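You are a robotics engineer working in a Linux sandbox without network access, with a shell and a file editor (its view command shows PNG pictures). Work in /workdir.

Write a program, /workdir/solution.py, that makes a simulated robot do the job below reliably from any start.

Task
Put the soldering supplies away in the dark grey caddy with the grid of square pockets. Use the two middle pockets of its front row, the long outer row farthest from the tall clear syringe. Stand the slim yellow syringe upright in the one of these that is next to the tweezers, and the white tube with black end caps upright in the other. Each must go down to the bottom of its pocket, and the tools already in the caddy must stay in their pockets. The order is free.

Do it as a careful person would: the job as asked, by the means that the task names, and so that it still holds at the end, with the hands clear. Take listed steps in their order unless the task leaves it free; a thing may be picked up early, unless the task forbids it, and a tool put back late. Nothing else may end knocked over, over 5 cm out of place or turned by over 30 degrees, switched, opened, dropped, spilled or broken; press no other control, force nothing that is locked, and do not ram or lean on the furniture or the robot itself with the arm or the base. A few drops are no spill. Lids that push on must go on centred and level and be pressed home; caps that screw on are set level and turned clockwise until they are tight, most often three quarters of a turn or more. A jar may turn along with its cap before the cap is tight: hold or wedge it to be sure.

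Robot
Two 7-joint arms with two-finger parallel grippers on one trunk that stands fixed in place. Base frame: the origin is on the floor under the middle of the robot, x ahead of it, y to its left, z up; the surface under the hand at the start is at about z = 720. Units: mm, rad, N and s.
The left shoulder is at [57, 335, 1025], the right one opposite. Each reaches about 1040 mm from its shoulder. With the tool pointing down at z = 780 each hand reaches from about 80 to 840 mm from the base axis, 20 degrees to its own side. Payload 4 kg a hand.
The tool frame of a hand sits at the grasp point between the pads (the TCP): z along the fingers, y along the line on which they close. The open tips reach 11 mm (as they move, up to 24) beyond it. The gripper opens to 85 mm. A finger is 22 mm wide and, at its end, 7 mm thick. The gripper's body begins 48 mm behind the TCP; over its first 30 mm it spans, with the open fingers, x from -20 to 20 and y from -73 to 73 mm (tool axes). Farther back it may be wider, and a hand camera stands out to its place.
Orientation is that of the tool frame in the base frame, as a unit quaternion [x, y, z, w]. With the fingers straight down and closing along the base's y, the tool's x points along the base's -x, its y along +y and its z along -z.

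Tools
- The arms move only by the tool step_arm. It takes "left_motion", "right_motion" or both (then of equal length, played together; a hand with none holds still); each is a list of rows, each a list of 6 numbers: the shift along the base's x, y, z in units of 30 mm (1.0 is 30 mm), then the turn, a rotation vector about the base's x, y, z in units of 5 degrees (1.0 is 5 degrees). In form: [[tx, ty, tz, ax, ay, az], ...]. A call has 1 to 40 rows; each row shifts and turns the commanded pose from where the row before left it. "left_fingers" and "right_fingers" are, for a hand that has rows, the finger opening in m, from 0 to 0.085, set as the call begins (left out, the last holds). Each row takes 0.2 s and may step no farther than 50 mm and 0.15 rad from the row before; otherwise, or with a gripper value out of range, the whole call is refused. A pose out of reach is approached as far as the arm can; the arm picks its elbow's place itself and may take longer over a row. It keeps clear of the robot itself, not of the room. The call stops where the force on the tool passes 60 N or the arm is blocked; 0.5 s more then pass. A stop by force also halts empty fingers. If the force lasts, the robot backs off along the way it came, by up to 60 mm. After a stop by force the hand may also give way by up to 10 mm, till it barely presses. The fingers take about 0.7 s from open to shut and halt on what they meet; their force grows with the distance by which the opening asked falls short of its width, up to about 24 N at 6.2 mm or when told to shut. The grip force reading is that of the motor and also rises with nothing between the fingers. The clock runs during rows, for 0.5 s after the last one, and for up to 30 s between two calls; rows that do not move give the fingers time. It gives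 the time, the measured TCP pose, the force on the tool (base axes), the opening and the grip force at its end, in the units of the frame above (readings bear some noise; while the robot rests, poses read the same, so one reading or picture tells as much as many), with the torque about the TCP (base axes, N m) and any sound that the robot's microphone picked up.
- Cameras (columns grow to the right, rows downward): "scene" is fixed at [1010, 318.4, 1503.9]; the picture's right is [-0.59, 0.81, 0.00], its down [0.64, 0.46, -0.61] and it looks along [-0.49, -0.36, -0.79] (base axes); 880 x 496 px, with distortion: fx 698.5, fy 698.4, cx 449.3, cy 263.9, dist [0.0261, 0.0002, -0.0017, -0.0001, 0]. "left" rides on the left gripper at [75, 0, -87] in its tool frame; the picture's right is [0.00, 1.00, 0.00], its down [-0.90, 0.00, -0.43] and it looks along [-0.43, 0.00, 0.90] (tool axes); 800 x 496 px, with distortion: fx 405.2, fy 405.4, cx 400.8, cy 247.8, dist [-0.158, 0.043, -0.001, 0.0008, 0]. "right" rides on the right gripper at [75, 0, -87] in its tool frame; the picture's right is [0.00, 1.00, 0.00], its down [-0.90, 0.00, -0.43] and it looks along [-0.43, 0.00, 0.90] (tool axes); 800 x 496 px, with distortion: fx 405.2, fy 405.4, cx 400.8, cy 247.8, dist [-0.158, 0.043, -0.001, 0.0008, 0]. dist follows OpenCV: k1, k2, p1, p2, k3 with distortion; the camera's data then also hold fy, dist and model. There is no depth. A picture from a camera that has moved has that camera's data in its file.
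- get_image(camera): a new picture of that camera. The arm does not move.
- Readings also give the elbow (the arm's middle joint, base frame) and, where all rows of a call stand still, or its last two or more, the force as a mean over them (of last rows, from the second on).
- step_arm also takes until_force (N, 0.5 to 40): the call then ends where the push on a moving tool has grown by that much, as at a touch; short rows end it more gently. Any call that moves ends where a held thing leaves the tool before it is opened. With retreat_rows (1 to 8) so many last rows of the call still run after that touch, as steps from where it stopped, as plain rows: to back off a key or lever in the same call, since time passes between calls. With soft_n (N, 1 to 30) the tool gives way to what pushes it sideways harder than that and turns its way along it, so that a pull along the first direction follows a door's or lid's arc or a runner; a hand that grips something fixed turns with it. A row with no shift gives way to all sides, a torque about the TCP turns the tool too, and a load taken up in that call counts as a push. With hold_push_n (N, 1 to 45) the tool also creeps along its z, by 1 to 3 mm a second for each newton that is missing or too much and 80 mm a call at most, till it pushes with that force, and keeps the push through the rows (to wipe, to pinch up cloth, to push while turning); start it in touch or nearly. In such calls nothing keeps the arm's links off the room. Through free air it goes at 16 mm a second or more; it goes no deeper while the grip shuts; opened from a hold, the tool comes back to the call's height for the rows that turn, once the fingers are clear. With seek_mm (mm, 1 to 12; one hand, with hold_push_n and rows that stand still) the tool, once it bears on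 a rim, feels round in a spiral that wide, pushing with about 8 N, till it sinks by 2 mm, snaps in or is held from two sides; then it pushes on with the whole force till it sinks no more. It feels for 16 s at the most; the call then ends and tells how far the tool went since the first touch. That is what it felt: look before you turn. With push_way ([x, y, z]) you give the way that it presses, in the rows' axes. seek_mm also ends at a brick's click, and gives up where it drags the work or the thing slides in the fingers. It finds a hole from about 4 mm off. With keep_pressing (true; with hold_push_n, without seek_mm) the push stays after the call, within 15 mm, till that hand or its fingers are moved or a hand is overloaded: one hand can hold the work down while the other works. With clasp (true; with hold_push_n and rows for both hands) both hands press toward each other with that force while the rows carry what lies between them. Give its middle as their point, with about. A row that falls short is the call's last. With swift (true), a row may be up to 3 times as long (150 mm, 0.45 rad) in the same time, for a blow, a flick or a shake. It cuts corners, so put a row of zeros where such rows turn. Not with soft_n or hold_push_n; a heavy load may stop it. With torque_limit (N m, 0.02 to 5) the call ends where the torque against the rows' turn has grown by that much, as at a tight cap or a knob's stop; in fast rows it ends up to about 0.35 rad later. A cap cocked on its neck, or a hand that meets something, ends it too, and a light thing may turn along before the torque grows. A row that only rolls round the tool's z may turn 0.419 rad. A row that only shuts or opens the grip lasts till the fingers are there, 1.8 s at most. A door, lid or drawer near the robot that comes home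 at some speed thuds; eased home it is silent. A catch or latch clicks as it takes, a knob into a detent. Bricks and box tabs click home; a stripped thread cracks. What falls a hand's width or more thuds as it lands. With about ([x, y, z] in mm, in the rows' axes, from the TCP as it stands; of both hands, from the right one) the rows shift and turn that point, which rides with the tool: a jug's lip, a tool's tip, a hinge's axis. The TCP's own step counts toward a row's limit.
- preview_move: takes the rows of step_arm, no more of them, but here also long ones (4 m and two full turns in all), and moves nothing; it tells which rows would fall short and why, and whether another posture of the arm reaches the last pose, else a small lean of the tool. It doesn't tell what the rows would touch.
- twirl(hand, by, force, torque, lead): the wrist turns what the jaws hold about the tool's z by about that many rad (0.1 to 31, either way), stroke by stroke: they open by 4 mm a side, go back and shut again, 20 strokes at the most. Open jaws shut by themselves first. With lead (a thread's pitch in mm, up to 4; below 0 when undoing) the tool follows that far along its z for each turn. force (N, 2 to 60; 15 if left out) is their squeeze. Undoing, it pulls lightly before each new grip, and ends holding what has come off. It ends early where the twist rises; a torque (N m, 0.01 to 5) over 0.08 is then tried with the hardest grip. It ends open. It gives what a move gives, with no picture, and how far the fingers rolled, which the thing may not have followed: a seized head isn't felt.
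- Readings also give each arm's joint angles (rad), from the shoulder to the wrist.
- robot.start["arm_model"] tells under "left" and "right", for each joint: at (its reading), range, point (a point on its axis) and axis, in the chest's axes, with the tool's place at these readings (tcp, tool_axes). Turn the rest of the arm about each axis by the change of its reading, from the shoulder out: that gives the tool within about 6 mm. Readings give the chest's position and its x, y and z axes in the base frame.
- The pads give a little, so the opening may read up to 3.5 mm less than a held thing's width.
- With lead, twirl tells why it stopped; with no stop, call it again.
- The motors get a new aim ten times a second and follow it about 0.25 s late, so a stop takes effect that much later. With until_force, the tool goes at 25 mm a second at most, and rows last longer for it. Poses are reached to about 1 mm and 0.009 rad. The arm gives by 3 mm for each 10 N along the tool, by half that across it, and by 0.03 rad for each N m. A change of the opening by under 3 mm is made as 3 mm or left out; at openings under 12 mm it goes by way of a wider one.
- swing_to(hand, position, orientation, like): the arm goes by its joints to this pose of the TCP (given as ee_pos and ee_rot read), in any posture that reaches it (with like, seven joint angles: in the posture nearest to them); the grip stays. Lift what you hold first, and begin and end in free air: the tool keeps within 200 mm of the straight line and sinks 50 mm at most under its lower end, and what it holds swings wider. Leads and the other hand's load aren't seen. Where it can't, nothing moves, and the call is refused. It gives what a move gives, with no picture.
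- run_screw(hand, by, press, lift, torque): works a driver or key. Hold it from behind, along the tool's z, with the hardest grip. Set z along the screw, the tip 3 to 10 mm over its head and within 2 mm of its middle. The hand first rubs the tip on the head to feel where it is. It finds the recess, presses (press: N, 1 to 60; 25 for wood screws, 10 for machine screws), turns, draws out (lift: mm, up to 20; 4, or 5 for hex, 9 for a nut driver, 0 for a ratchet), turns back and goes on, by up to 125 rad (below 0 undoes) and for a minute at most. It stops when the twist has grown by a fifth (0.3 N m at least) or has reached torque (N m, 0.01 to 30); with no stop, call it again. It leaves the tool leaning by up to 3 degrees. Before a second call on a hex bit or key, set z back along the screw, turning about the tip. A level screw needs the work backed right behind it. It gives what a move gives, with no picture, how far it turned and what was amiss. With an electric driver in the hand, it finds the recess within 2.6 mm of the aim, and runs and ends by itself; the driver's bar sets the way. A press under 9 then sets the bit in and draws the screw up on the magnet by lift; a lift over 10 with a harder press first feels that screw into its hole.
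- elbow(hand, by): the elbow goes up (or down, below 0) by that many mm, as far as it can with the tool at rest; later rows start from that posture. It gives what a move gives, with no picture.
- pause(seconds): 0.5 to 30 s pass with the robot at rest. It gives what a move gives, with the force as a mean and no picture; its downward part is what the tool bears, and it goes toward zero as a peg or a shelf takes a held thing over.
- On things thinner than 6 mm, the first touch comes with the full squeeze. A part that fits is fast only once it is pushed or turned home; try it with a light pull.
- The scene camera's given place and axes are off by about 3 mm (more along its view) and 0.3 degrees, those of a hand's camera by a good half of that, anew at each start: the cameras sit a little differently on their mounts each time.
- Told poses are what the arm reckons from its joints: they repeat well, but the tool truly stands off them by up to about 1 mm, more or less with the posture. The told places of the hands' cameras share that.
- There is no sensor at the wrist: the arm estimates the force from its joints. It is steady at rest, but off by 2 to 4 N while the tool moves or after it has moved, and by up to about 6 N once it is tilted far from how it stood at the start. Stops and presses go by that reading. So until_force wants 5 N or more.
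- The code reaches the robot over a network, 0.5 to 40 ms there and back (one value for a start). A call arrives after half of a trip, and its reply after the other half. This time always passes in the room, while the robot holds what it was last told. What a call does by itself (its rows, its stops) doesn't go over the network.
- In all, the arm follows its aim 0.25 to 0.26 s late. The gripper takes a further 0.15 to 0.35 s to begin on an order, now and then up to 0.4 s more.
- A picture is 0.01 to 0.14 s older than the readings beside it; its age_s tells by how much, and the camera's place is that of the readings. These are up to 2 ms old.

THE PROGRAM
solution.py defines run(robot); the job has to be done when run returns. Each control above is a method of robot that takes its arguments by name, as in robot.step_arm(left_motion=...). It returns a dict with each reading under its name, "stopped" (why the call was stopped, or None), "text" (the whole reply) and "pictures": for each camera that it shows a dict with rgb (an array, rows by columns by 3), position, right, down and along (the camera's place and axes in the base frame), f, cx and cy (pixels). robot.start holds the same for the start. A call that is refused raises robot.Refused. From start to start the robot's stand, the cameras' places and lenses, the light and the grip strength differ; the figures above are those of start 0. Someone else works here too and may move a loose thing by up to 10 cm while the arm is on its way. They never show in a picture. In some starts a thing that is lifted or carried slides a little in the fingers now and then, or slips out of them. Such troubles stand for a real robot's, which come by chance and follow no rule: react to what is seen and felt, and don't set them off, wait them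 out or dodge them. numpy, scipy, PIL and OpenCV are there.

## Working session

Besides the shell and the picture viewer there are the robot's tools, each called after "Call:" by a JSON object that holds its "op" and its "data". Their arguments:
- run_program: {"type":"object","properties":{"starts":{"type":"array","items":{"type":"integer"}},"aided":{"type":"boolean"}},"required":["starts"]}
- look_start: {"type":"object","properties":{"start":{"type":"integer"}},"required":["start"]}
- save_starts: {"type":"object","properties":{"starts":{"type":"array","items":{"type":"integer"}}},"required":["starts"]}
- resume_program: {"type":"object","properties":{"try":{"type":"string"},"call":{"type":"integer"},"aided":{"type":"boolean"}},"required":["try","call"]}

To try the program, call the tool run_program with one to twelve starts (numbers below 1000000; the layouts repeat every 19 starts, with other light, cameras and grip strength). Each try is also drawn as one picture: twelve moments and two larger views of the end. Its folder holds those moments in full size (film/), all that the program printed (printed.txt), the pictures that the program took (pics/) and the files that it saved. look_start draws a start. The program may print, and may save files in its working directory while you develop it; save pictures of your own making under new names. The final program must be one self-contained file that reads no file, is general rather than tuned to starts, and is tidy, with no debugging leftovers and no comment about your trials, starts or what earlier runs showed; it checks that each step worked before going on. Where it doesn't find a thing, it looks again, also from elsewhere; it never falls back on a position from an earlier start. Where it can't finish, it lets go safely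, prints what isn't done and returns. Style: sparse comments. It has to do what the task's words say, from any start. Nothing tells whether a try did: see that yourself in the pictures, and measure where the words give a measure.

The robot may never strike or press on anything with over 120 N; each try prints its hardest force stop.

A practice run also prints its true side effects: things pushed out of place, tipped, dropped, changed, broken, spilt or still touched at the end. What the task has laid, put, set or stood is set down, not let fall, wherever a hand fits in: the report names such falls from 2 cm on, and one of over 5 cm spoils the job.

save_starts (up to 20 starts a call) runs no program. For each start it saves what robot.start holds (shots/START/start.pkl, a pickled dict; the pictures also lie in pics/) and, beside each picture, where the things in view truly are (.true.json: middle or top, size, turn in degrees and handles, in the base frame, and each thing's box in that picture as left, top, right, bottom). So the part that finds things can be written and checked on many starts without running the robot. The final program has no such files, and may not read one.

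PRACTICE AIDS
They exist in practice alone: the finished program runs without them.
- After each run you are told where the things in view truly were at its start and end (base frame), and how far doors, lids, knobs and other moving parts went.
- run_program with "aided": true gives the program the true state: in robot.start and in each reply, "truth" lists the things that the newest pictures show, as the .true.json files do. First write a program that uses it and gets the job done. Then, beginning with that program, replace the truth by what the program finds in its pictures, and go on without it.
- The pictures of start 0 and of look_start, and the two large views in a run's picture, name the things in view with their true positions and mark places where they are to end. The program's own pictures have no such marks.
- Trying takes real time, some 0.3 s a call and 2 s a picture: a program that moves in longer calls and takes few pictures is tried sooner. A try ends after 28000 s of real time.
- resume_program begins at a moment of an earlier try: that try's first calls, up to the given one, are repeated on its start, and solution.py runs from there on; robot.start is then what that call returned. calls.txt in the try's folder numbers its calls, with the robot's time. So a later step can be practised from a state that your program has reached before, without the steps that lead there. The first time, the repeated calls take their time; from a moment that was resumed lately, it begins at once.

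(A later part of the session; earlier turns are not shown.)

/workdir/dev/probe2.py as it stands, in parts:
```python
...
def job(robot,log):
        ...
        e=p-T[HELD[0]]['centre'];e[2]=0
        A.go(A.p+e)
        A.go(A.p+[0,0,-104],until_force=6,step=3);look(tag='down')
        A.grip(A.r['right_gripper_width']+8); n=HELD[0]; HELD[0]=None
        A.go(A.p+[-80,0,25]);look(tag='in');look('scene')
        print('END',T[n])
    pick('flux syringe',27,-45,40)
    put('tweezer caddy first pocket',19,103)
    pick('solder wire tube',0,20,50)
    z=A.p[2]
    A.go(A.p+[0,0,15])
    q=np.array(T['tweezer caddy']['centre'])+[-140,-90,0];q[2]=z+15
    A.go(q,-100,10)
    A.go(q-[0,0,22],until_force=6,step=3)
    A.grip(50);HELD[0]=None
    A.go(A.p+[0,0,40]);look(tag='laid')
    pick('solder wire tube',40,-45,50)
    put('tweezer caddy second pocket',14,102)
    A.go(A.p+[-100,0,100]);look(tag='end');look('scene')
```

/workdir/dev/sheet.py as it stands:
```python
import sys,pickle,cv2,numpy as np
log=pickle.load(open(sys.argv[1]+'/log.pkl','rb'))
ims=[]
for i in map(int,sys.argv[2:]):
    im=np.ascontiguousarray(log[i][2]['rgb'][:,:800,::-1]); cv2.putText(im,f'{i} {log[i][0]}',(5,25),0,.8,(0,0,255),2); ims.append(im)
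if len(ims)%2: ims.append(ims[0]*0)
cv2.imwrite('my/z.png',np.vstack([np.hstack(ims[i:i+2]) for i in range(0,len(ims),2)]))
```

Call:
{"op": "run_program", "data": {"starts": [3], "aided": true}}

```text
start 3: the program ran to its end; ended at 85 s after 62 calls; force stops 0; side effects: none; picture: runs/009_start3/film.png
truly, at the start (base frame, mm): flux syringe middle [660.0, 174.0, 727.0], turned 0.0 degrees; tweezer caddy first pocket top [774.0, 115.0, 724.0], turned -90.0 degrees; solder wire tube middle [771.0, -148.0, 733.0], turned 52.0 degrees; tweezer caddy second pocket top [774.0, 84.0, 724.0], turned -90.0 degrees; ceramic tweezers middle [781.0, 155.0, 790.0], turned -135.0 degrees; solder wire middle [750.0, -337.0, 725.0]; glass dispenser dish middle [885.0, -285.0, 841.0], slid to -0.0 (shut 0.0, open 6.0); glass dispenser pump cap middle [885.0, -285.0, 817.0], turned -110.0 degrees; glass alcohol dispenser middle [885.0, -285.0, 771.0], turned -110.0 degrees; ring light lead middle [690.0, -594.0, 902.0]; straight tweezers middle [779.0, 184.0, 782.0], turned -135.0 degrees; microscope boom middle [961.0, -372.0, 920.0], turned to 0.0 degrees (shut -4.0, open 18.0); microscope head arm middle [773.0, -586.0, 951.0], turned to -0.0 degrees (shut -35.0, open 35.0); silicone work mat middle [751.0, -526.0, 722.0], turned -90.0 degrees; video microscope middle [621.0, -634.0, 1011.0], slid to -0.0 (shut -20.0, open 20.0); straight tweezers middle [811.0, 186.0, 795.0], turned -136.0 degrees
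truly, at the end (base frame, mm): flux syringe middle [778.0, 115.0, 800.0], turned 84.0 degrees; tweezer caddy first pocket top [774.0, 115.0, 724.0], turned -90.0 degrees; solder wire tube middle [773.0, 85.0, 786.0], turned 75.0 degrees; tweezer caddy second pocket top [774.0, 84.0, 724.0], turned -90.0 degrees; ceramic tweezers middle [781.0, 155.0, 790.0], turned -136.0 degrees; solder wire middle [760.0, -23.0, 772.0]; straight tweezers middle [779.0, 184.0, 782.0], turned -135.0 degrees; straight tweezers middle [811.0, 124.0, 795.0], turned -136.0 degrees; steel pick middle [808.0, 151.0, 782.0], turned -135.0 degrees; straight tweezers middle [811.0, 186.0, 795.0], turned -136.0 degrees; straight tweezers middle [839.0, 152.0, 794.0], turned -136.0 degrees; steel probe middle [840.0, 121.0, 789.0], turned -135.0 degrees; coated tweezers middle [840.0, 184.0, 798.0], turned -136.0 degrees; large syringe middle [876.0, 125.0, 837.0], turned -136.0 degrees; tweezer caddy middle [820.0, 100.0, 770.0], turned -90.0 degrees; coated tweezers middle [873.0, 183.0, 806.0], turned -135.0 degrees
truly, parts that move: glass dispenser dish slides from 0 (shut) to 6 (open) mm: -0 at the start, -0 to -0 on the way, -0 at the end; microscope boom turns from -4 (shut) to 18 (open) degrees: 0 at the start, 0 to 0 on the way, 0 at the end; microscope head arm turns from -35 (shut) to 35 (open) degrees: -0 at the start, -0 to -0 on the way, -0 at the end; video microscope slides from -20 (shut) to 20 (open) mm: -0 at the start, -0 to -0 on the way, -0 at the end; microscope boom link turns from -18 (shut) to 4 (open) degrees: -0 at the start, -0 to -0 on the way, -0 at the end; elbow lock knob turns from 0 (shut) to 180 (open) degrees: 0 at the start, 0 to 0 on the way, 0 at the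 end; microscope elbow turns from -40 (shut) to 6 (open) degrees: 0 at the start, 0 to 0 on the way, 0 at the end
1.7 31.2  [('inhand', [4.0, -0.0, 15.0], 83)]
51.6 go [658.9, -3.9, 753.1] -100 10 21.7 30.5 stopped in row 9 (right hand): the force on the tool changed by as muc [('inhand', [5.0, -0.0, 15.0], 83)]
53.1 grip [658.7, -4.0, 753.0] -100 10 50.5 0.1  [('inhand', [6.0, -1.0, 21.0], 90)]
54.2 go [655.2, -5.9, 793.0] -100 10 50.5 0.0  []
54.2 look laid [655.2, -5.9, 793.0] -100 10 50.5 0.0  []
56.8 go [651.3, -41.5, 860.1] -100 -45 50.5 0.1  []
56.8 look over [651.3, -41.5, 860.1] -100 -45 50.5 0.1  []
58.2 go [651.0, -41.0, 779.6] -100 -45 50.5 0.1  []
58.2 look near [651.0, -41.0, 779.6] -100 -45 50.5 0.1  []
62.1 go [651.2, -41.0, 742.6] -100 -45 50.5 0.0 stopped in row 16 (right hand): the force on the tool changed by as mu []
63.0 go [650.9, -40.8, 745.6] -100 -45 50.5 0.0  []
64.5 grip [650.9, -40.8, 745.6] -100 -45 21.7 30.9  [('inhand', [18.0, -1.0, 39.0], 90)]
64.5 look held [650.9, -40.8, 745.6] -100 -45 21.7 30.9  [('inhand', [18.0, -1.0, 39.0], 90)]
65.7 go [651.4, -41.1, 785.7] -100 -45 21.7 31.6  [('inhand', [18.0, -0.0, 38.0], 90)]
70.7 go [673.6, 64.1, 915.9] 0 45 21.7 30.9  [('inhand', [18.0, 1.0, 38.0], 179)]
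70.7 look before [673.6, 64.1, 915.9] 0 45 21.7 30.9  [('inhand', [18.0, 1.0, 38.0], 179)]
72.0 go [759.4, 83.8, 913.2] 0 45 21.7 31.3  [('inhand', [19.0, 0.0, 39.0], 179)]
72.0 look hover [759.4, 83.8, 913.2] 0 45 21.7 31.3  [('inhand', [19.0, 0.0, 39.0], 179)]
72.0 look  [759.4, 83.8, 913.2] 0 45 21.7 31.3  [('inhand', [19.0, 0.0, 39.0], 179)]
73.1 go [759.5, 84.0, 913.0] 0 45 21.7 30.6  [('inhand', [19.0, -0.0, 39.0], 179)]
80.0 go [760.4, 84.2, 827.2] 0 45 21.7 31.6 stopped in row 32 (right hand): the force on the tool changed by as mu [('inhand', [19.0, 1.0, 39.0], 179)]
80.0 look down [760.4, 84.2, 827.2] 0 45 21.7 31.6 stopped in row 32 (right hand): the force on the tool changed by as mu [('inhand', [19.0, 1.0, 39.0], 179)]
81.4 grip [759.9, 83.8, 827.0] 0 45 29.4 0.0  [('inhand', [20.0, 1.0, 38.0], 180)]
82.8 go [679.9, 83.9, 852.6] 0 45 29.4 0.1  [('MOVED', 'flux syringe', [778.0, 117.0, 800.0], 84.0, [778.0, 114.0, 800.0], 84.0, 0)]
82.8 look in [679.9, 83.9, 852.6] 0 45 29.4 0.1  []
82.8 look  [679.9, 83.9, 852.6] 0 45 29.4 0.1  []
END {'name': 'solder wire tube', 'centre': [773.0, 85.0, 786.0], 'size': [22.0, 22.0, 123.0], 'yaw': 75.0, 'tilt': 180, 'foot_top_z': [724.0, 847.0]}
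84.6 go [579.7, 83.9, 952.4] 0 45 29.4 0.1  []
84.6 look end [579.7, 83.9, 952.4] 0 45 29.4 0.1  []
84.6 look  [579.7, 83.9, 952.4] 0 45 29.4 0.1  []
```

```bash
cd /workdir; cut -c1-220 runs/009_start3/printed.txt | grep -v look | tail -n +12; python3 dev/sheet.py runs/009_start3 12 13 15 17 19 21 22 24
```

```text
31.9 go [752.8, 116.1, 826.8] 0 45 13.6 30.7 stopped in row 33 (right hand): the force on the tool changed by as mu [('inhand', [4.0, -0.0, 34.0], 3)]
33.2 grip [752.5, 115.6, 826.6] 0 45 21.1 0.1  [('inhand', [0.0, -1.0, 38.0], 1)]
34.6 go [672.5, 115.4, 851.9] 0 45 21.1 0.0  []
END {'name': 'flux syringe', 'centre': [778.0, 115.0, 800.0], 'size': [14.0, 14.0, 152.0], 'yaw': 84.0, 'tilt': 0, 'foot_top_z': [724.0, 875.0]}
37.5 go [769.9, -148.3, 862.3] -38 20 50.5 0.0  []
38.9 go [770.2, -149.0, 782.2] -38 20 50.5 0.1  []
43.0 go [770.9, -148.5, 743.7] -38 20 50.5 0.0 stopped in row 17 (right hand): the force on the tool changed by as mu []
44.0 go [770.9, -148.5, 745.8] -38 20 50.5 0.0  []
45.5 grip [770.9, -148.5, 746.9] -38 20 21.7 30.5  [('inhand', [4.0, -0.0, 13.0], 92)]
46.5 go [771.1, -149.0, 760.8] -38 20 21.7 31.0  [('inhand', [5.0, -0.0, 13.0], 92)]
49.2 go [658.0, -4.5, 761.3] -100 10 21.7 31.2  [('inhand', [4.0, -0.0, 15.0], 83)]
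51.6 go [658.9, -3.9, 753.1] -100 10 21.7 30.5 stopped in row 9 (right hand): the force on the tool changed by as muc [('inhand', [5.0, -0.0, 15.0], 83)]
53.1 grip [658.7, -4.0, 753.0] -100 10 50.5 0.1  [('inhand', [6.0, -1.0, 21.0], 90)]
54.2 go [655.2, -5.9, 793.0] -100 10 50.5 0.0  []
56.8 go [651.3, -41.5, 860.1] -100 -45 50.5 0.1  []
58.2 go [651.0, -41.0, 779.6] -100 -45 50.5 0.1  []
62.1 go [651.2, -41.0, 742.6] -100 -45 50.5 0.0 stopped in row 16 (right hand): the force on the tool changed by as mu []
63.0 go [650.9, -40.8, 745.6] -100 -45 50.5 0.0  []
64.5 grip [650.9, -40.8, 745.6] -100 -45 21.7 30.9  [('inhand', [18.0, -1.0, 39.0], 90)]
65.7 go [651.4, -41.1, 785.7] -100 -45 21.7 31.6  [('inhand', [18.0, -0.0, 38.0], 90)]
70.7 go [673.6, 64.1, 915.9] 0 45 21.7 30.9  [('inhand', [18.0, 1.0, 38.0], 179)]
72.0 go [759.4, 83.8, 913.2] 0 45 21.7 31.3  [('inhand', [19.0, 0.0, 39.0], 179)]
73.1 go [759.5, 84.0, 913.0] 0 45 21.7 30.6  [('inhand', [19.0, -0.0, 39.0], 179)]
80.0 go [760.4, 84.2, 827.2] 0 45 21.7 31.6 stopped in row 32 (right hand): the force on the tool changed by as mu [('inhand', [19.0, 1.0, 39.0], 179)]
81.4 grip [759.9, 83.8, 827.0] 0 45 29.4 0.0  [('inhand', [20.0, 1.0, 38.0], 180)]
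82.8 go [679.9, 83.9, 852.6] 0 45 29.4 0.1  [('MOVED', 'flux syringe', [778.0, 117.0, 800.0], 84.0, [778.0, 114.0, 800.0], 84.0, 0)]
END {'name': 'solder wire tube', 'centre': [773.0, 85.0, 786.0], 'size': [22.0, 22.0, 123.0], 'yaw': 75.0, 'tilt': 180, 'foot_top_z': [724.0, 847.0]}
84.6 go [579.7, 83.9, 952.4] 0 45 29.4 0.1  []
```

View /workdir/my/z.png

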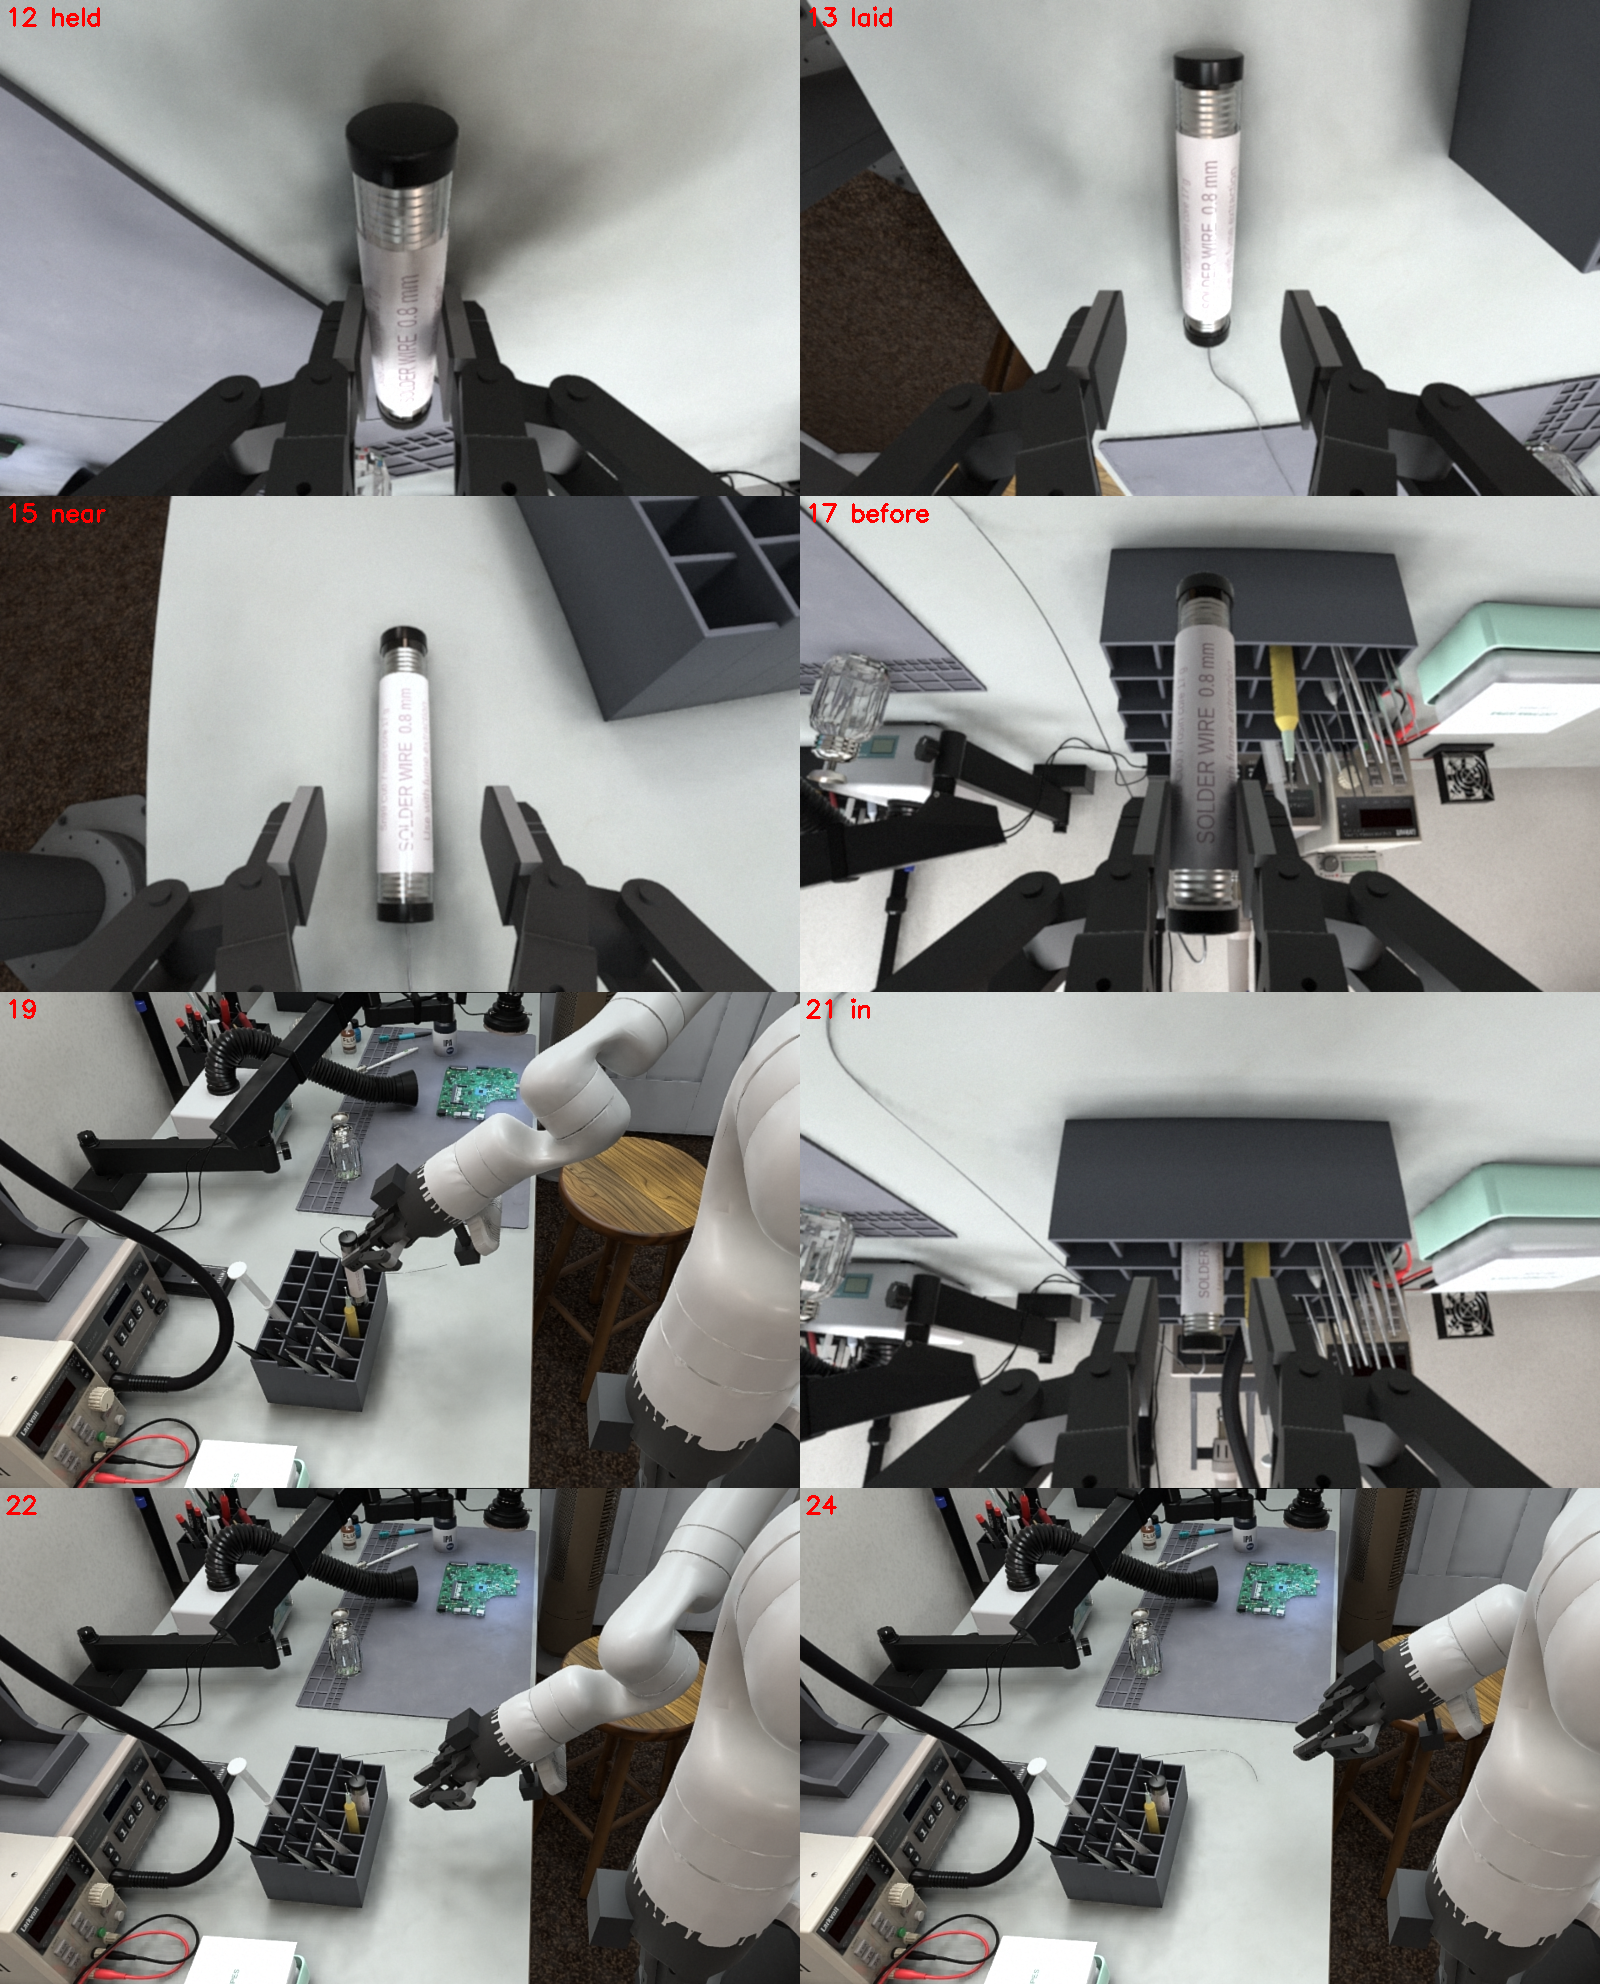

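```bash
cd /workdir; sed -i "s/A.go(q,-100,10)/A.go(q,-100,15)/; s/pick('solder wire tube',0,20,50)/pick('solder wire tube',0,15,50)/; s/\[-140,-90,0\]/[-150,-120,0]/" solution.py; cat >> solution.py <<'EOF'
_run=run
def run(robot):
    _run(robot); print(' '*1500)
EOF
cp solution.py dev/probe2.py
```

```text
(no output)
```

Call:
{"op": "run_program", "data": {"starts": [0,1,2,4,5,6,7,8,9,10,11,12], "aided": true}}

```text
start 0: the program ran to its end; ended at 83 s after 62 calls; force stops 0; side effects: none; picture: runs/010_start0/film.png
truly, at the start (base frame, mm): flux syringe middle [660.0, 174.0, 727.0], turned 0.0 degrees; tweezer caddy first pocket top [774.0, 115.0, 724.0], turned -90.0 degrees; solder wire tube middle [771.0, -148.0, 733.0], turned 52.0 degrees; tweezer caddy second pocket top [774.0, 84.0, 724.0], turned -90.0 degrees; ceramic tweezers middle [781.0, 155.0, 790.0], turned -135.0 degrees; solder wire middle [750.0, -337.0, 725.0]; straight tweezers middle [779.0, 184.0, 782.0], turned -135.0 degrees; glass dispenser dish middle [885.0, -285.0, 841.0], slid to -0.0 (shut 0.0, open 6.0); straight tweezers middle [811.0, 186.0, 795.0], turned -136.0 degrees; glass dispenser pump cap middle [885.0, -285.0, 817.0], turned -110.0 degrees; steel pick middle [808.0, 151.0, 782.0], turned -135.0 degrees; coated tweezers middle [840.0, 184.0, 798.0], turned -136.0 degrees; straight tweezers middle [811.0, 124.0, 795.0], turned -136.0 degrees; lint-free wipe middle [856.0, 351.0, 791.0], its own corners [[800.0, 416.0, 791.0], [804.0, 281.0, 791.0], [912.0, 285.0, 791.0], [908.0, 420.0, 791.0]], 100% lying open; glass alcohol dispenser middle [885.0, -285.0, 771.0], turned -110.0 degrees; straight tweezers middle [839.0, 152.0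, 794.0], turned -136.0 degrees
truly, at the end (base frame, mm): flux syringe middle [772.0, 114.0, 800.0], turned 90.0 degrees; tweezer caddy first pocket top [774.0, 115.0, 724.0], turned -90.0 degrees; solder wire tube middle [773.0, 84.0, 786.0], turned 76.0 degrees; tweezer caddy second pocket top [774.0, 84.0, 724.0], turned -90.0 degrees; ceramic tweezers middle [781.0, 155.0, 790.0], turned -136.0 degrees; straight tweezers middle [779.0, 184.0, 782.0], turned -135.0 degrees; straight tweezers middle [811.0, 124.0, 795.0], turned -136.0 degrees; solder wire middle [794.0, -5.0, 779.0]; steel pick middle [808.0, 151.0, 782.0], turned -135.0 degrees; straight tweezers middle [811.0, 186.0, 795.0], turned -136.0 degrees; straight tweezers middle [839.0, 152.0, 794.0], turned -136.0 degrees; steel probe middle [840.0, 121.0, 789.0], turned -135.0 degrees; coated tweezers middle [840.0, 184.0, 798.0], turned -136.0 degrees; tweezer caddy middle [820.0, 100.0, 770.0], turned -90.0 degrees; large syringe middle [876.0, 125.0, 837.0], turned -136.0 degrees; coated tweezers middle [873.0, 183.0, 806.0], turned -135.0 degrees
truly, parts that move: glass dispenser dish slides from 0 (shut) to 6 (open) mm: -0 at the start, -0 to -0 on the way, -0 at the end; zoom ring turns from 0 (shut) to 120 (open) degrees: 0 at the start, 0 to 0 on the way, 0 at the end; microscope head arm turns from -35 (shut) to 35 (open) degrees: -0 at the start, -0 to -0 on the way, -0 at the end; video microscope slides from -20 (shut) to 20 (open) mm: -0 at the start, -0 to -0 on the way, -0 at the end; microscope boom turns from -4 (shut) to 18 (open) degrees: 0 at the start, 0 to 0 on the way, 0 at the end; focus knob turns from -180 (shut) to 180 (open) degrees: -0.3 at the start, -0.3 to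 -0.3 on the way, -0.3 at the end; elbow lock knob turns from 0 (shut) to 180 (open) degrees: 0 at the start, 0 to 0 on the way, 0 at the end; microscope elbow turns from -40 (shut) to 6 (open) degrees: 0 at the start, 0 to 0 on the way, 0 at the end
 826.4] 0 45 21.4 23.9 stopped in row 32 (right hand): the force on the tool changed by as mu [('inhand', [18.0, -1.0, 39.0], 180)]
78.7 look down [759.0, 84.8, 826.4] 0 45 21.4 23.9 stopped in row 32 (right hand): the force on the tool changed by as mu [('inhand', [18.0, -1.0, 39.0], 180)]
79.8 grip [758.2, 84.5, 826.5] 0 45 29.6 0.0  [('MOVED', 'flux syringe', [772.0, 115.0, 800.0], 91.0, [771.0, 118.0, 800.0], 90.0, 3), ('inhand', [18.0, -0.0, 39.0], 180)]
81.1 go [678.5, 84.6, 851.3] 0 45 29.6 0.1  [('MOVED', 'flux syringe', [771.0, 118.0, 800.0], 90.0, [772.0, 114.0, 800.0], 90.0, 0)]
81.1 look in [678.5, 84.6, 851.3] 0 45 29.6 0.1  []
81.1 look  [678.5, 84.6, 851.3] 0 45 29.6 0.1  []
END {'name': 'solder wire tube', 'centre': [773.0, 84.0, 786.0], 'size': [22.0, 22.0, 123.0], 'yaw': 76.0, 'tilt': 180, 'foot_top_z': [724.0, 847.0]}
82.8 go [577.3, 84.8, 951.3] 0 45 29.6 0.0  []
82.8 look end [577.3, 84.8, 951.3] 0 45 29.6 0.0  []
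82.8 look  [577.3, 84.8, 951.3] 0 45 29.6 0.0  []

start 1: the program ran to its end; ended at 82 s after 62 calls; force stops 0; side effects: none; picture: runs/010_start1/film.png
truly, at the start (base frame, mm): flux syringe middle [610.0, 124.0, 727.0], turned 0.0 degrees; solder wire tube middle [721.0, -198.0, 733.0], turned 52.0 degrees; ceramic tweezers middle [731.0, 105.0, 790.0], turned -135.0 degrees; solder wire middle [700.0, -387.0, 725.0]; straight tweezers middle [761.0, 74.0, 795.0], turned -136.0 degrees; glass dispenser dish middle [835.0, -335.0, 841.0], slid to -0.0 (shut 0.0, open 6.0); glass dispenser pump cap middle [835.0, -335.0, 817.0], turned -110.0 degrees; straight tweezers middle [729.0, 134.0, 782.0], turned -135.0 degrees; steel probe middle [790.0, 71.0, 789.0], turned -135.0 degrees; tweezer caddy middle [770.0, 50.0, 770.0], turned -90.0 degrees; straight tweezers middle [761.0, 136.0, 795.0], turned -136.0 degrees; steel pick middle [758.0, 101.0, 782.0], turned -135.0 degrees; glass alcohol dispenser middle [835.0, -335.0, 771.0], turned -110.0 degrees; large syringe middle [826.0, 75.0, 837.0], turned -136.0 degrees; straight tweezers middle [789.0, 102.0, 794.0], turned -136.0 degrees; lint-free wipe middle [806.0, 301.0, 791.0], its own corners [[750.0, 366.0, 791.0], [754.0, 231.0, 791.0], [862.0, 235.0, 791.0], [858.0, 370.0, 791.0]], 100% lying open
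truly, at the end (base frame, mm): flux syringe middle [723.0, 65.0, 800.0], turned 93.0 degrees; tweezer caddy first pocket top [724.0, 65.0, 724.0], turned -90.0 degrees; solder wire tube middle [724.0, 34.0, 786.0], turned 75.0 degrees; tweezer caddy second pocket top [724.0, 34.0, 724.0], turned -90.0 degrees; ceramic tweezers middle [731.0, 105.0, 790.0], turned -136.0 degrees; straight tweezers middle [729.0, 134.0, 782.0], turned -135.0 degrees; straight tweezers middle [761.0, 74.0, 795.0], turned -136.0 degrees; solder wire middle [744.0, -56.0, 779.0]; steel pick middle [758.0, 101.0, 782.0], turned -135.0 degrees; straight tweezers middle [761.0, 136.0, 795.0], turned -136.0 degrees; straight tweezers middle [789.0, 102.0, 794.0], turned -136.0 degrees; steel probe middle [790.0, 71.0, 789.0], turned -135.0 degrees; coated tweezers middle [790.0, 134.0, 798.0], turned -136.0 degrees; large syringe middle [826.0, 75.0, 837.0], turned -136.0 degrees; tweezer caddy middle [770.0, 50.0, 770.0], turned -90.0 degrees; coated tweezers middle [823.0, 133.0, 806.0], turned -135.0 degrees
truly, parts that move: glass dispenser dish slides from 0 (shut) to 6 (open) mm: -0 at the start, -0 to -0 on the way, -0 at the end; elbow lock knob turns from 0 (shut) to 180 (open) degrees: 0 at the start, 0 to 0 on the way, 0 at the end; microscope elbow turns from -40 (shut) to 6 (open) degrees: 0 at the start, 0 to 0 on the way, 0 at the end; microscope boom turns from -4 (shut) to 18 (open) degrees: 0 at the start, 0 to 0 on the way, 0 at the end
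, 34.0, 829.5] 0 45 21.6 29.7 stopped in row 31 (right hand): the force on the tool changed by as mu [('inhand', [20.0, 0.0, 41.0], 180)]
77.7 look down [710.0, 34.0, 829.5] 0 45 21.6 29.7 stopped in row 31 (right hand): the force on the tool changed by as mu [('inhand', [20.0, 0.0, 41.0], 180)]
79.0 grip [709.7, 33.5, 829.4] 0 45 29.5 0.0  [('MOVED', 'flux syringe', [723.0, 65.0, 800.0], 94.0, [723.0, 68.0, 800.0], 94.0, 2), ('inhand', [21.0, 1.0, 41.0], 180)]
80.3 go [629.2, 33.6, 854.5] 0 45 29.5 0.0  [('MOVED', 'flux syringe', [723.0, 68.0, 800.0], 94.0, [723.0, 65.0, 800.0], 93.0, 0)]
80.3 look in [629.2, 33.6, 854.5] 0 45 29.5 0.0  []
80.3 look  [629.2, 33.6, 854.5] 0 45 29.5 0.0  []
END {'name': 'solder wire tube', 'centre': [724.0, 34.0, 786.0], 'size': [22.0, 22.0, 123.0], 'yaw': 75.0, 'tilt': 180, 'foot_top_z': [724.0, 847.0]}
82.0 go [529.4, 33.7, 955.0] 0 45 29.5 0.1  []
82.0 look end [529.4, 33.7, 955.0] 0 45 29.5 0.1  []
82.0 look  [529.4, 33.7, 955.0] 0 45 29.5 0.1  []

start 2: the program ran to its end; ended at 26 s after 17 calls; force stops 0; side effects: none; picture: runs/010_start2/film.png
truly, at the start (base frame, mm): flux syringe middle [660.0, 124.0, 727.0], turned 0.0 degrees; tweezer caddy first pocket top [774.0, 65.0, 724.0], turned -90.0 degrees; solder wire tube middle [771.0, -198.0, 733.0], turned 52.0 degrees; tweezer caddy second pocket top [774.0, 34.0, 724.0], turned -90.0 degrees; ceramic tweezers middle [781.0, 105.0, 790.0], turned -135.0 degrees; solder wire middle [750.0, -387.0, 725.0]; glass dispenser dish middle [885.0, -335.0, 841.0], slid to -0.0 (shut 0.0, open 6.0); glass dispenser pump cap middle [885.0, -335.0, 817.0], turned -110.0 degrees; glass alcohol dispenser middle [885.0, -335.0, 771.0], turned -110.0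 degrees; straight tweezers middle [779.0, 134.0, 782.0], turned -135.0 degrees; ring light lead middle [690.0, -644.0, 902.0]; straight tweezers middle [811.0, 136.0, 795.0], turned -136.0 degrees; microscope boom middle [961.0, -422.0, 920.0], turned to 0.0 degrees (shut -4.0, open 18.0); zoom ring middle [613.0, -679.0, 943.0], turned to 0.0 degrees (shut 0.0, open 120.0); microscope head arm middle [773.0, -636.0, 951.0], turned to -0.0 degrees (shut -35.0, open 35.0); silicone work mat middle [751.0, -576.0, 722.0], turned -90.0 degrees
truly, at the end (base frame, mm): flux syringe middle [646.0, 93.0, 727.0], turned -170.0 degrees; tweezer caddy first pocket top [774.0, 65.0, 724.0], turned -90.0 degrees; solder wire tube middle [771.0, -198.0, 733.0], turned 52.0 degrees; ceramic tweezers middle [781.0, 105.0, 790.0], turned -136.0 degrees; straight tweezers middle [779.0, 134.0, 782.0], turned -135.0 degrees; straight tweezers middle [811.0, 74.0, 795.0], turned -136.0 degrees; steel pick middle [808.0, 101.0, 782.0], turned -135.0 degrees; straight tweezers middle [811.0, 136.0, 795.0], turned -136.0 degrees; steel probe middle [840.0, 71.0, 789.0], turned -135.0 degrees; straight tweezers middle [839.0, 102.0, 794.0], turned -136.0 degrees; tweezer caddy middle [820.0, 50.0, 770.0], turned -90.0 degrees; coated tweezers middle [840.0, 134.0, 798.0], turned -136.0 degrees; large syringe middle [876.0, 75.0, 837.0], turned -136.0 degrees; coated tweezers middle [873.0, 133.0, 806.0], turned -135.0 degrees; lint-free wipe middle [856.0, 301.0, 791.0], its own corners [[800.0, 366.0, 791.0], [804.0, 231.0, 791.0], [912.0, 235.0, 791.0], [908.0, 370.0, 791.0]], 100% lying open; sealed wipe pack middle [854.0, 303.0, 774.0], turned -90.0 degrees
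truly, parts that move: glass dispenser dish slides from 0 (shut) to 6 (open) mm: -0 at the start, -0 to -0 on the way, -0 at the end; microscope boom turns from -4 (shut) to 18 (open) degrees: 0 at the start, 0 to 0 on the way, 0 at the end; zoom ring turns from 0 (shut) to 120 (open) degrees: 0 at the start, 0 to 0 on the way, 0 at the end; microscope head arm turns from -35 (shut) to 35 (open) degrees: -0 at the start, -0 to -0 on the way, -0 at the end; video microscope slides from -20 (shut) to 20 (open) mm: -0 at the start, -0 to -0 on the way, -0 at the end
rip_force: 0.1
left_joint angles: [-0.552, 0.377, -0.6, 1.618, 0.223, 1.215, 3.047]
left_elbow: [186.1, 415.0, 1417.1]
right_ee_pos: [652.7, 75.9, 824.2]
right_ee_rot: [0.522, 0.837, 0.091, -0.139]
right_contact_force: [-0.7, -0.2, -1.0]
right_moment: [-0.01, 0.02, -0.08]
right_gripper_width: 0.0
right_grip_force: 19.2
right_joint angles: [0.309, 1.337, -0.915, 0.454, 0.553, 1.449, 1.391]
right_elbow: [450.9, -213.0, 1128.0]
right joints allow a turn about the tool's z of: [4.538, -1.745]
chest position: [-0.1, -0.1, 1024.7]
chest axes: [[1.0, 0.0, 0.0], [0.0, 1.0, 0.0], [0.0, 0.0, 1.0]]
stopped in row 6 (right hand): the held thing left the tool; the commanded pose is now the measured one
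FAIL [{'name': 'flux syringe', 'centre': [646.0, 93.0, 727.0], 'size': [14.0, 14.0, 152.0], 'yaw': -170.0, 'tilt': 90, 'foot_top_z': [719.0, 735.0]}]
FAIL [{'name': 'flux syringe', 'centre': [646.0, 93.0, 727.0], 'size': [14.0, 14.0, 152.0], 'yaw': -170.0, 'tilt': 90, 'foot_top_z': [719.0, 735.0]}]

start 4: the program ran to its end; ended at 82 s after 62 calls; force stops 0; side effects: none; picture: runs/010_start4/film.png
truly, at the start (base frame, mm): flux syringe middle [610.0, 124.0, 727.0], turned 0.0 degrees; tweezer caddy first pocket top [724.0, 65.0, 724.0], turned -90.0 degrees; solder wire tube middle [721.0, -198.0, 733.0], turned 52.0 degrees; ceramic tweezers middle [731.0, 105.0, 790.0], turned -135.0 degrees; straight tweezers middle [729.0, 134.0, 782.0], turned -135.0 degrees; straight tweezers middle [761.0, 136.0, 795.0], turned -136.0 degrees; steel pick middle [758.0, 101.0, 782.0], turned -135.0 degrees; straight tweezers middle [761.0, 74.0, 795.0], turned -136.0 degrees; coated tweezers middle [790.0, 134.0, 798.0], turned -136.0 degrees; lint-free wipe middle [806.0, 301.0, 791.0], its own corners [[750.0, 366.0, 791.0], [754.0, 231.0, 791.0], [862.0, 235.0, 791.0], [858.0, 370.0, 791.0]], 100% lying open; solder wire middle [700.0, -387.0, 725.0]; straight tweezers middle [789.0, 102.0, 794.0], turned -136.0 degrees; sealed wipe pack middle [804.0, 303.0, 774.0], turned -90.0 degrees; glass dispenser dish middle [835.0, -335.0, 841.0], slid to -0.0 (shut 0.0, open 6.0); coated tweezers middle [823.0, 133.0, 806.0], turned -135.0 degrees; glass dispenser pump cap middle [835.0, -335.0, 817.0], turned -110.0 degrees
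truly, at the end (base frame, mm): flux syringe middle [724.0, 66.0, 800.0], turned 94.0 degrees; tweezer caddy first pocket top [724.0, 65.0, 724.0], turned -90.0 degrees; solder wire tube middle [724.0, 34.0, 786.0], turned 75.0 degrees; tweezer caddy second pocket top [724.0, 34.0, 724.0], turned -90.0 degrees; ceramic tweezers middle [731.0, 105.0, 790.0], turned -136.0 degrees; straight tweezers middle [729.0, 134.0, 782.0], turned -135.0 degrees; straight tweezers middle [761.0, 74.0, 795.0], turned -136.0 degrees; solder wire middle [747.0, -54.0, 779.0]; steel pick middle [758.0, 101.0, 782.0], turned -135.0 degrees; straight tweezers middle [761.0, 136.0, 795.0], turned -136.0 degrees; straight tweezers middle [789.0, 102.0, 794.0], turned -136.0 degrees; steel probe middle [790.0, 71.0, 789.0], turned -135.0 degrees; coated tweezers middle [790.0, 134.0, 798.0], turned -136.0 degrees; tweezer caddy middle [770.0, 50.0, 770.0], turned -90.0 degrees; large syringe middle [826.0, 75.0, 837.0], turned -136.0 degrees; coated tweezers middle [823.0, 133.0, 806.0], turned -135.0 degrees
truly, parts that move: glass dispenser dish slides from 0 (shut) to 6 (open) mm: -0 at the start, -0 to -0 on the way, -0 at the end; elbow lock knob turns from 0 (shut) to 180 (open) degrees: 0 at the start, 0 to 0 on the way, 0 at the end; microscope elbow turns from -40 (shut) to 6 (open) degrees: 0 at the start, 0 to 0 on the way, 0 at the end; microscope boom turns from -4 (shut) to 18 (open) degrees: 0 at the start, 0 to 0 on the way, 0 at the end
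[709.8, 34.0, 913.0] 0 45 21.6 27.2  [('inhand', [18.0, 0.0, 38.0], 179)]
70.7 go [709.6, 33.8, 913.1] 0 45 21.6 26.5  [('inhand', [18.0, 0.0, 39.0], 179)]
77.8 go [710.3, 34.9, 825.9] 0 45 21.6 26.5 stopped in row 33 (right hand): the force on the tool changed by as mu [('inhand', [18.0, 0.0, 39.0], 179)]
77.8 look down [710.3, 34.9, 825.9] 0 45 21.6 26.5 stopped in row 33 (right hand): the force on the tool changed by as mu [('inhand', [18.0, 0.0, 39.0], 179)]
79.2 grip [710.0, 33.6, 825.6] 0 45 29.5 0.2  [('inhand', [18.0, 1.0, 38.0], 180)]
80.5 go [629.6, 34.0, 850.4] 0 45 29.5 0.0  []
80.5 look in [629.6, 34.0, 850.4] 0 45 29.5 0.0  []
80.5 look  [629.6, 34.0, 850.4] 0 45 29.5 0.0  []
END {'name': 'solder wire tube', 'centre': [724.0, 34.0, 786.0], 'size': [22.0, 22.0, 123.0], 'yaw': 75.0, 'tilt': 180, 'foot_top_z': [724.0, 847.0]}
82.2 go [529.5, 34.0, 950.5] 0 45 29.5 0.3  []
82.2 look end [529.5, 34.0, 950.5] 0 45 29.5 0.3  []
82.2 look  [529.5, 34.0, 950.5] 0 45 29.5 0.3  []

start 5: the program ran to its end; ended at 83 s after 62 calls; force stops 0; side effects: none; picture: runs/010_start5/film.png
truly, at the start (base frame, mm): flux syringe middle [660.0, 124.0, 727.0], turned 0.0 degrees; tweezer caddy first pocket top [774.0, 65.0, 724.0], turned -90.0 degrees; solder wire tube middle [771.0, -198.0, 733.0], turned 52.0 degrees; ceramic tweezers middle [781.0, 105.0, 790.0], turned -135.0 degrees; straight tweezers middle [779.0, 134.0, 782.0], turned -135.0 degrees; straight tweezers middle [811.0, 136.0, 795.0], turned -136.0 degrees; steel pick middle [808.0, 101.0, 782.0], turned -135.0 degrees; straight tweezers middle [811.0, 74.0, 795.0], turned -136.0 degrees; coated tweezers middle [840.0, 134.0, 798.0], turned -136.0 degrees; lint-free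 wipe middle [856.0, 301.0, 791.0], its own corners [[800.0, 367.0, 791.0], [804.0, 232.0, 791.0], [912.0, 235.0, 791.0], [908.0, 370.0, 791.0]], 100% lying open; straight tweezers middle [839.0, 102.0, 794.0], turned -136.0 degrees; solder wire middle [750.0, -387.0, 725.0]; sealed wipe pack middle [854.0, 303.0, 774.0], turned -90.0 degrees; coated tweezers middle [873.0, 134.0, 806.0], turned -135.0 degrees; steel probe middle [840.0, 71.0, 789.0], turned -135.0 degrees; glass dispenser dish middle [885.0, -335.0, 841.0], slid to -0.0 (shut 0.0, open 6.0)
truly, at the end (base frame, mm): flux syringe middle [773.0, 65.0, 800.0], turned 89.0 degrees; tweezer caddy first pocket top [774.0, 66.0, 724.0], turned -90.0 degrees; solder wire tube middle [774.0, 34.0, 786.0], turned 72.0 degrees; tweezer caddy second pocket top [774.0, 35.0, 724.0], turned -90.0 degrees; ceramic tweezers middle [781.0, 105.0, 790.0], turned -136.0 degrees; straight tweezers middle [779.0, 134.0, 782.0], turned -135.0 degrees; straight tweezers middle [811.0, 74.0, 795.0], turned -136.0 degrees; solder wire middle [797.0, -54.0, 779.0]; steel pick middle [808.0, 101.0, 782.0], turned -135.0 degrees; straight tweezers middle [811.0, 136.0, 795.0], turned -136.0 degrees; straight tweezers middle [839.0, 102.0, 794.0], turned -136.0 degrees; steel probe middle [840.0, 71.0, 789.0], turned -135.0 degrees; coated tweezers middle [840.0, 134.0, 798.0], turned -136.0 degrees; large syringe middle [876.0, 75.0, 837.0], turned -136.0 degrees; tweezer caddy middle [820.0, 50.0, 770.0], turned -90.0 degrees; coated tweezers middle [872.0, 134.0, 806.0], turned -135.0 degrees
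truly, parts that move: glass dispenser dish slides from 0 (shut) to 6 (open) mm: -0 at the start, -0 to -0 on the way, -0 at the end; elbow lock knob turns from 0 (shut) to 180 (open) degrees: 0 at the start, 0 to 0 on the way, 0 at the end; microscope elbow turns from -40 (shut) to 6 (open) degrees: 0 at the start, 0 to 0 on the way, 0 at the end; microscope boom turns from -4 (shut) to 18 (open) degrees: 0 at the start, 0 to 0 on the way, 0 at the end
5.1, 825.9] 0 45 22.0 32.4 stopped in row 32 (right hand): the force on the tool changed by as mu [('inhand', [18.0, -0.0, 38.0], 179)]
79.0 look down [760.6, 35.1, 825.9] 0 45 22.0 32.4 stopped in row 32 (right hand): the force on the tool changed by as mu [('inhand', [18.0, -0.0, 38.0], 179)]
80.3 grip [760.6, 35.1, 825.8] 0 45 30.4 0.1  [('MOVED', 'flux syringe', [773.0, 66.0, 800.0], 89.0, [772.0, 70.0, 800.0], 89.0, 4), ('inhand', [19.0, -1.0, 38.0], 180)]
81.6 go [680.0, 34.9, 850.3] 0 45 30.4 0.0  [('MOVED', 'flux syringe', [772.0, 70.0, 800.0], 89.0, [773.0, 65.0, 800.0], 89.0, 0)]
81.6 look in [680.0, 34.9, 850.3] 0 45 30.4 0.0  []
81.6 look  [680.0, 34.9, 850.3] 0 45 30.4 0.0  []
END {'name': 'solder wire tube', 'centre': [774.0, 34.0, 786.0], 'size': [22.0, 22.0, 123.0], 'yaw': 72.0, 'tilt': 180, 'foot_top_z': [724.0, 847.0]}
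83.4 go [580.3, 34.8, 950.7] 0 45 30.4 0.0  []
83.4 look end [580.3, 34.8, 950.7] 0 45 30.4 0.0  []
83.4 look  [580.3, 34.8, 950.7] 0 45 30.4 0.0  []

start 6: the program ran to its end; ended at 84 s after 62 calls; force stops 0; side effects: none; picture: runs/010_start6/film.png
truly, at the start (base frame, mm): flux syringe middle [660.0, 174.0, 727.0], turned 0.0 degrees; tweezer caddy first pocket top [774.0, 115.0, 724.0], turned -90.0 degrees; solder wire tube middle [771.0, -148.0, 733.0], turned 52.0 degrees; tweezer caddy second pocket top [774.0, 84.0, 724.0], turned -90.0 degrees; ceramic tweezers middle [781.0, 155.0, 790.0], turned -135.0 degrees; straight tweezers middle [779.0, 184.0, 782.0], turned -135.0 degrees; straight tweezers middle [811.0, 186.0, 795.0], turned -136.0 degrees; straight tweezers middle [811.0, 124.0, 795.0], turned -136.0 degrees; steel pick middle [808.0, 151.0, 782.0], turned -135.0 degrees; coated tweezers middle [840.0, 184.0, 798.0], turned -136.0 degrees; straight tweezers middle [839.0, 152.0, 794.0], turned -136.0 degrees; steel probe middle [840.0, 121.0, 789.0], turned -135.0 degrees; solder wire middle [750.0, -337.0, 725.0]; coated tweezers middle [873.0, 183.0, 806.0], turned -135.0 degrees; large syringe middle [876.0, 125.0, 837.0], turned -136.0 degrees; glass dispenser dish middle [885.0, -285.0, 841.0], slid to -0.0 (shut 0.0, open 6.0)
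truly, at the end (base frame, mm): flux syringe middle [772.0, 114.0, 800.0], turned 90.0 degrees; tweezer caddy first pocket top [774.0, 115.0, 724.0], turned -90.0 degrees; solder wire tube middle [774.0, 84.0, 786.0], turned 75.0 degrees; tweezer caddy second pocket top [774.0, 84.0, 724.0], turned -90.0 degrees; ceramic tweezers middle [781.0, 155.0, 790.0], turned -136.0 degrees; straight tweezers middle [779.0, 184.0, 782.0], turned -135.0 degrees; straight tweezers middle [811.0, 124.0, 795.0], turned -136.0 degrees; solder wire middle [796.0, -4.0, 779.0]; steel pick middle [808.0, 151.0, 782.0], turned -135.0 degrees; straight tweezers middle [811.0, 186.0, 795.0], turned -136.0 degrees; straight tweezers middle [839.0, 152.0, 794.0], turned -136.0 degrees; steel probe middle [840.0, 121.0, 789.0], turned -135.0 degrees; coated tweezers middle [840.0, 184.0, 798.0], turned -136.0 degrees; large syringe middle [876.0, 125.0, 837.0], turned -136.0 degrees; tweezer caddy middle [820.0, 100.0, 770.0], turned -90.0 degrees; coated tweezers middle [873.0, 183.0, 806.0], turned -135.0 degrees
truly, parts that move: glass dispenser dish slides from 0 (shut) to 6 (open) mm: -0 at the start, -0 to -0 on the way, -0 at the end; elbow lock knob turns from 0 (shut) to 180 (open) degrees: 0 at the start, 0 to 0 on the way, 0 at the end; microscope elbow turns from -40 (shut) to 6 (open) degrees: 0 at the start, 0 to 0 on the way, 0 at the end; microscope boom turns from -4 (shut) to 18 (open) degrees: 0 at the start, 0 to 0 on the way, 0 at the end
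 827.5] 0 45 21.6 27.0 stopped in row 32 (right hand): the force on the tool changed by as mu [('inhand', [18.0, -1.0, 40.0], 179)]
79.2 look down [759.3, 85.7, 827.5] 0 45 21.6 27.0 stopped in row 32 (right hand): the force on the tool changed by as mu [('inhand', [18.0, -1.0, 40.0], 179)]
80.4 grip [758.9, 85.2, 827.4] 0 45 29.7 0.1  [('MOVED', 'flux syringe', [772.0, 116.0, 800.0], 90.0, [771.0, 119.0, 800.0], 90.0, 3), ('inhand', [19.0, -1.0, 40.0], 180)]
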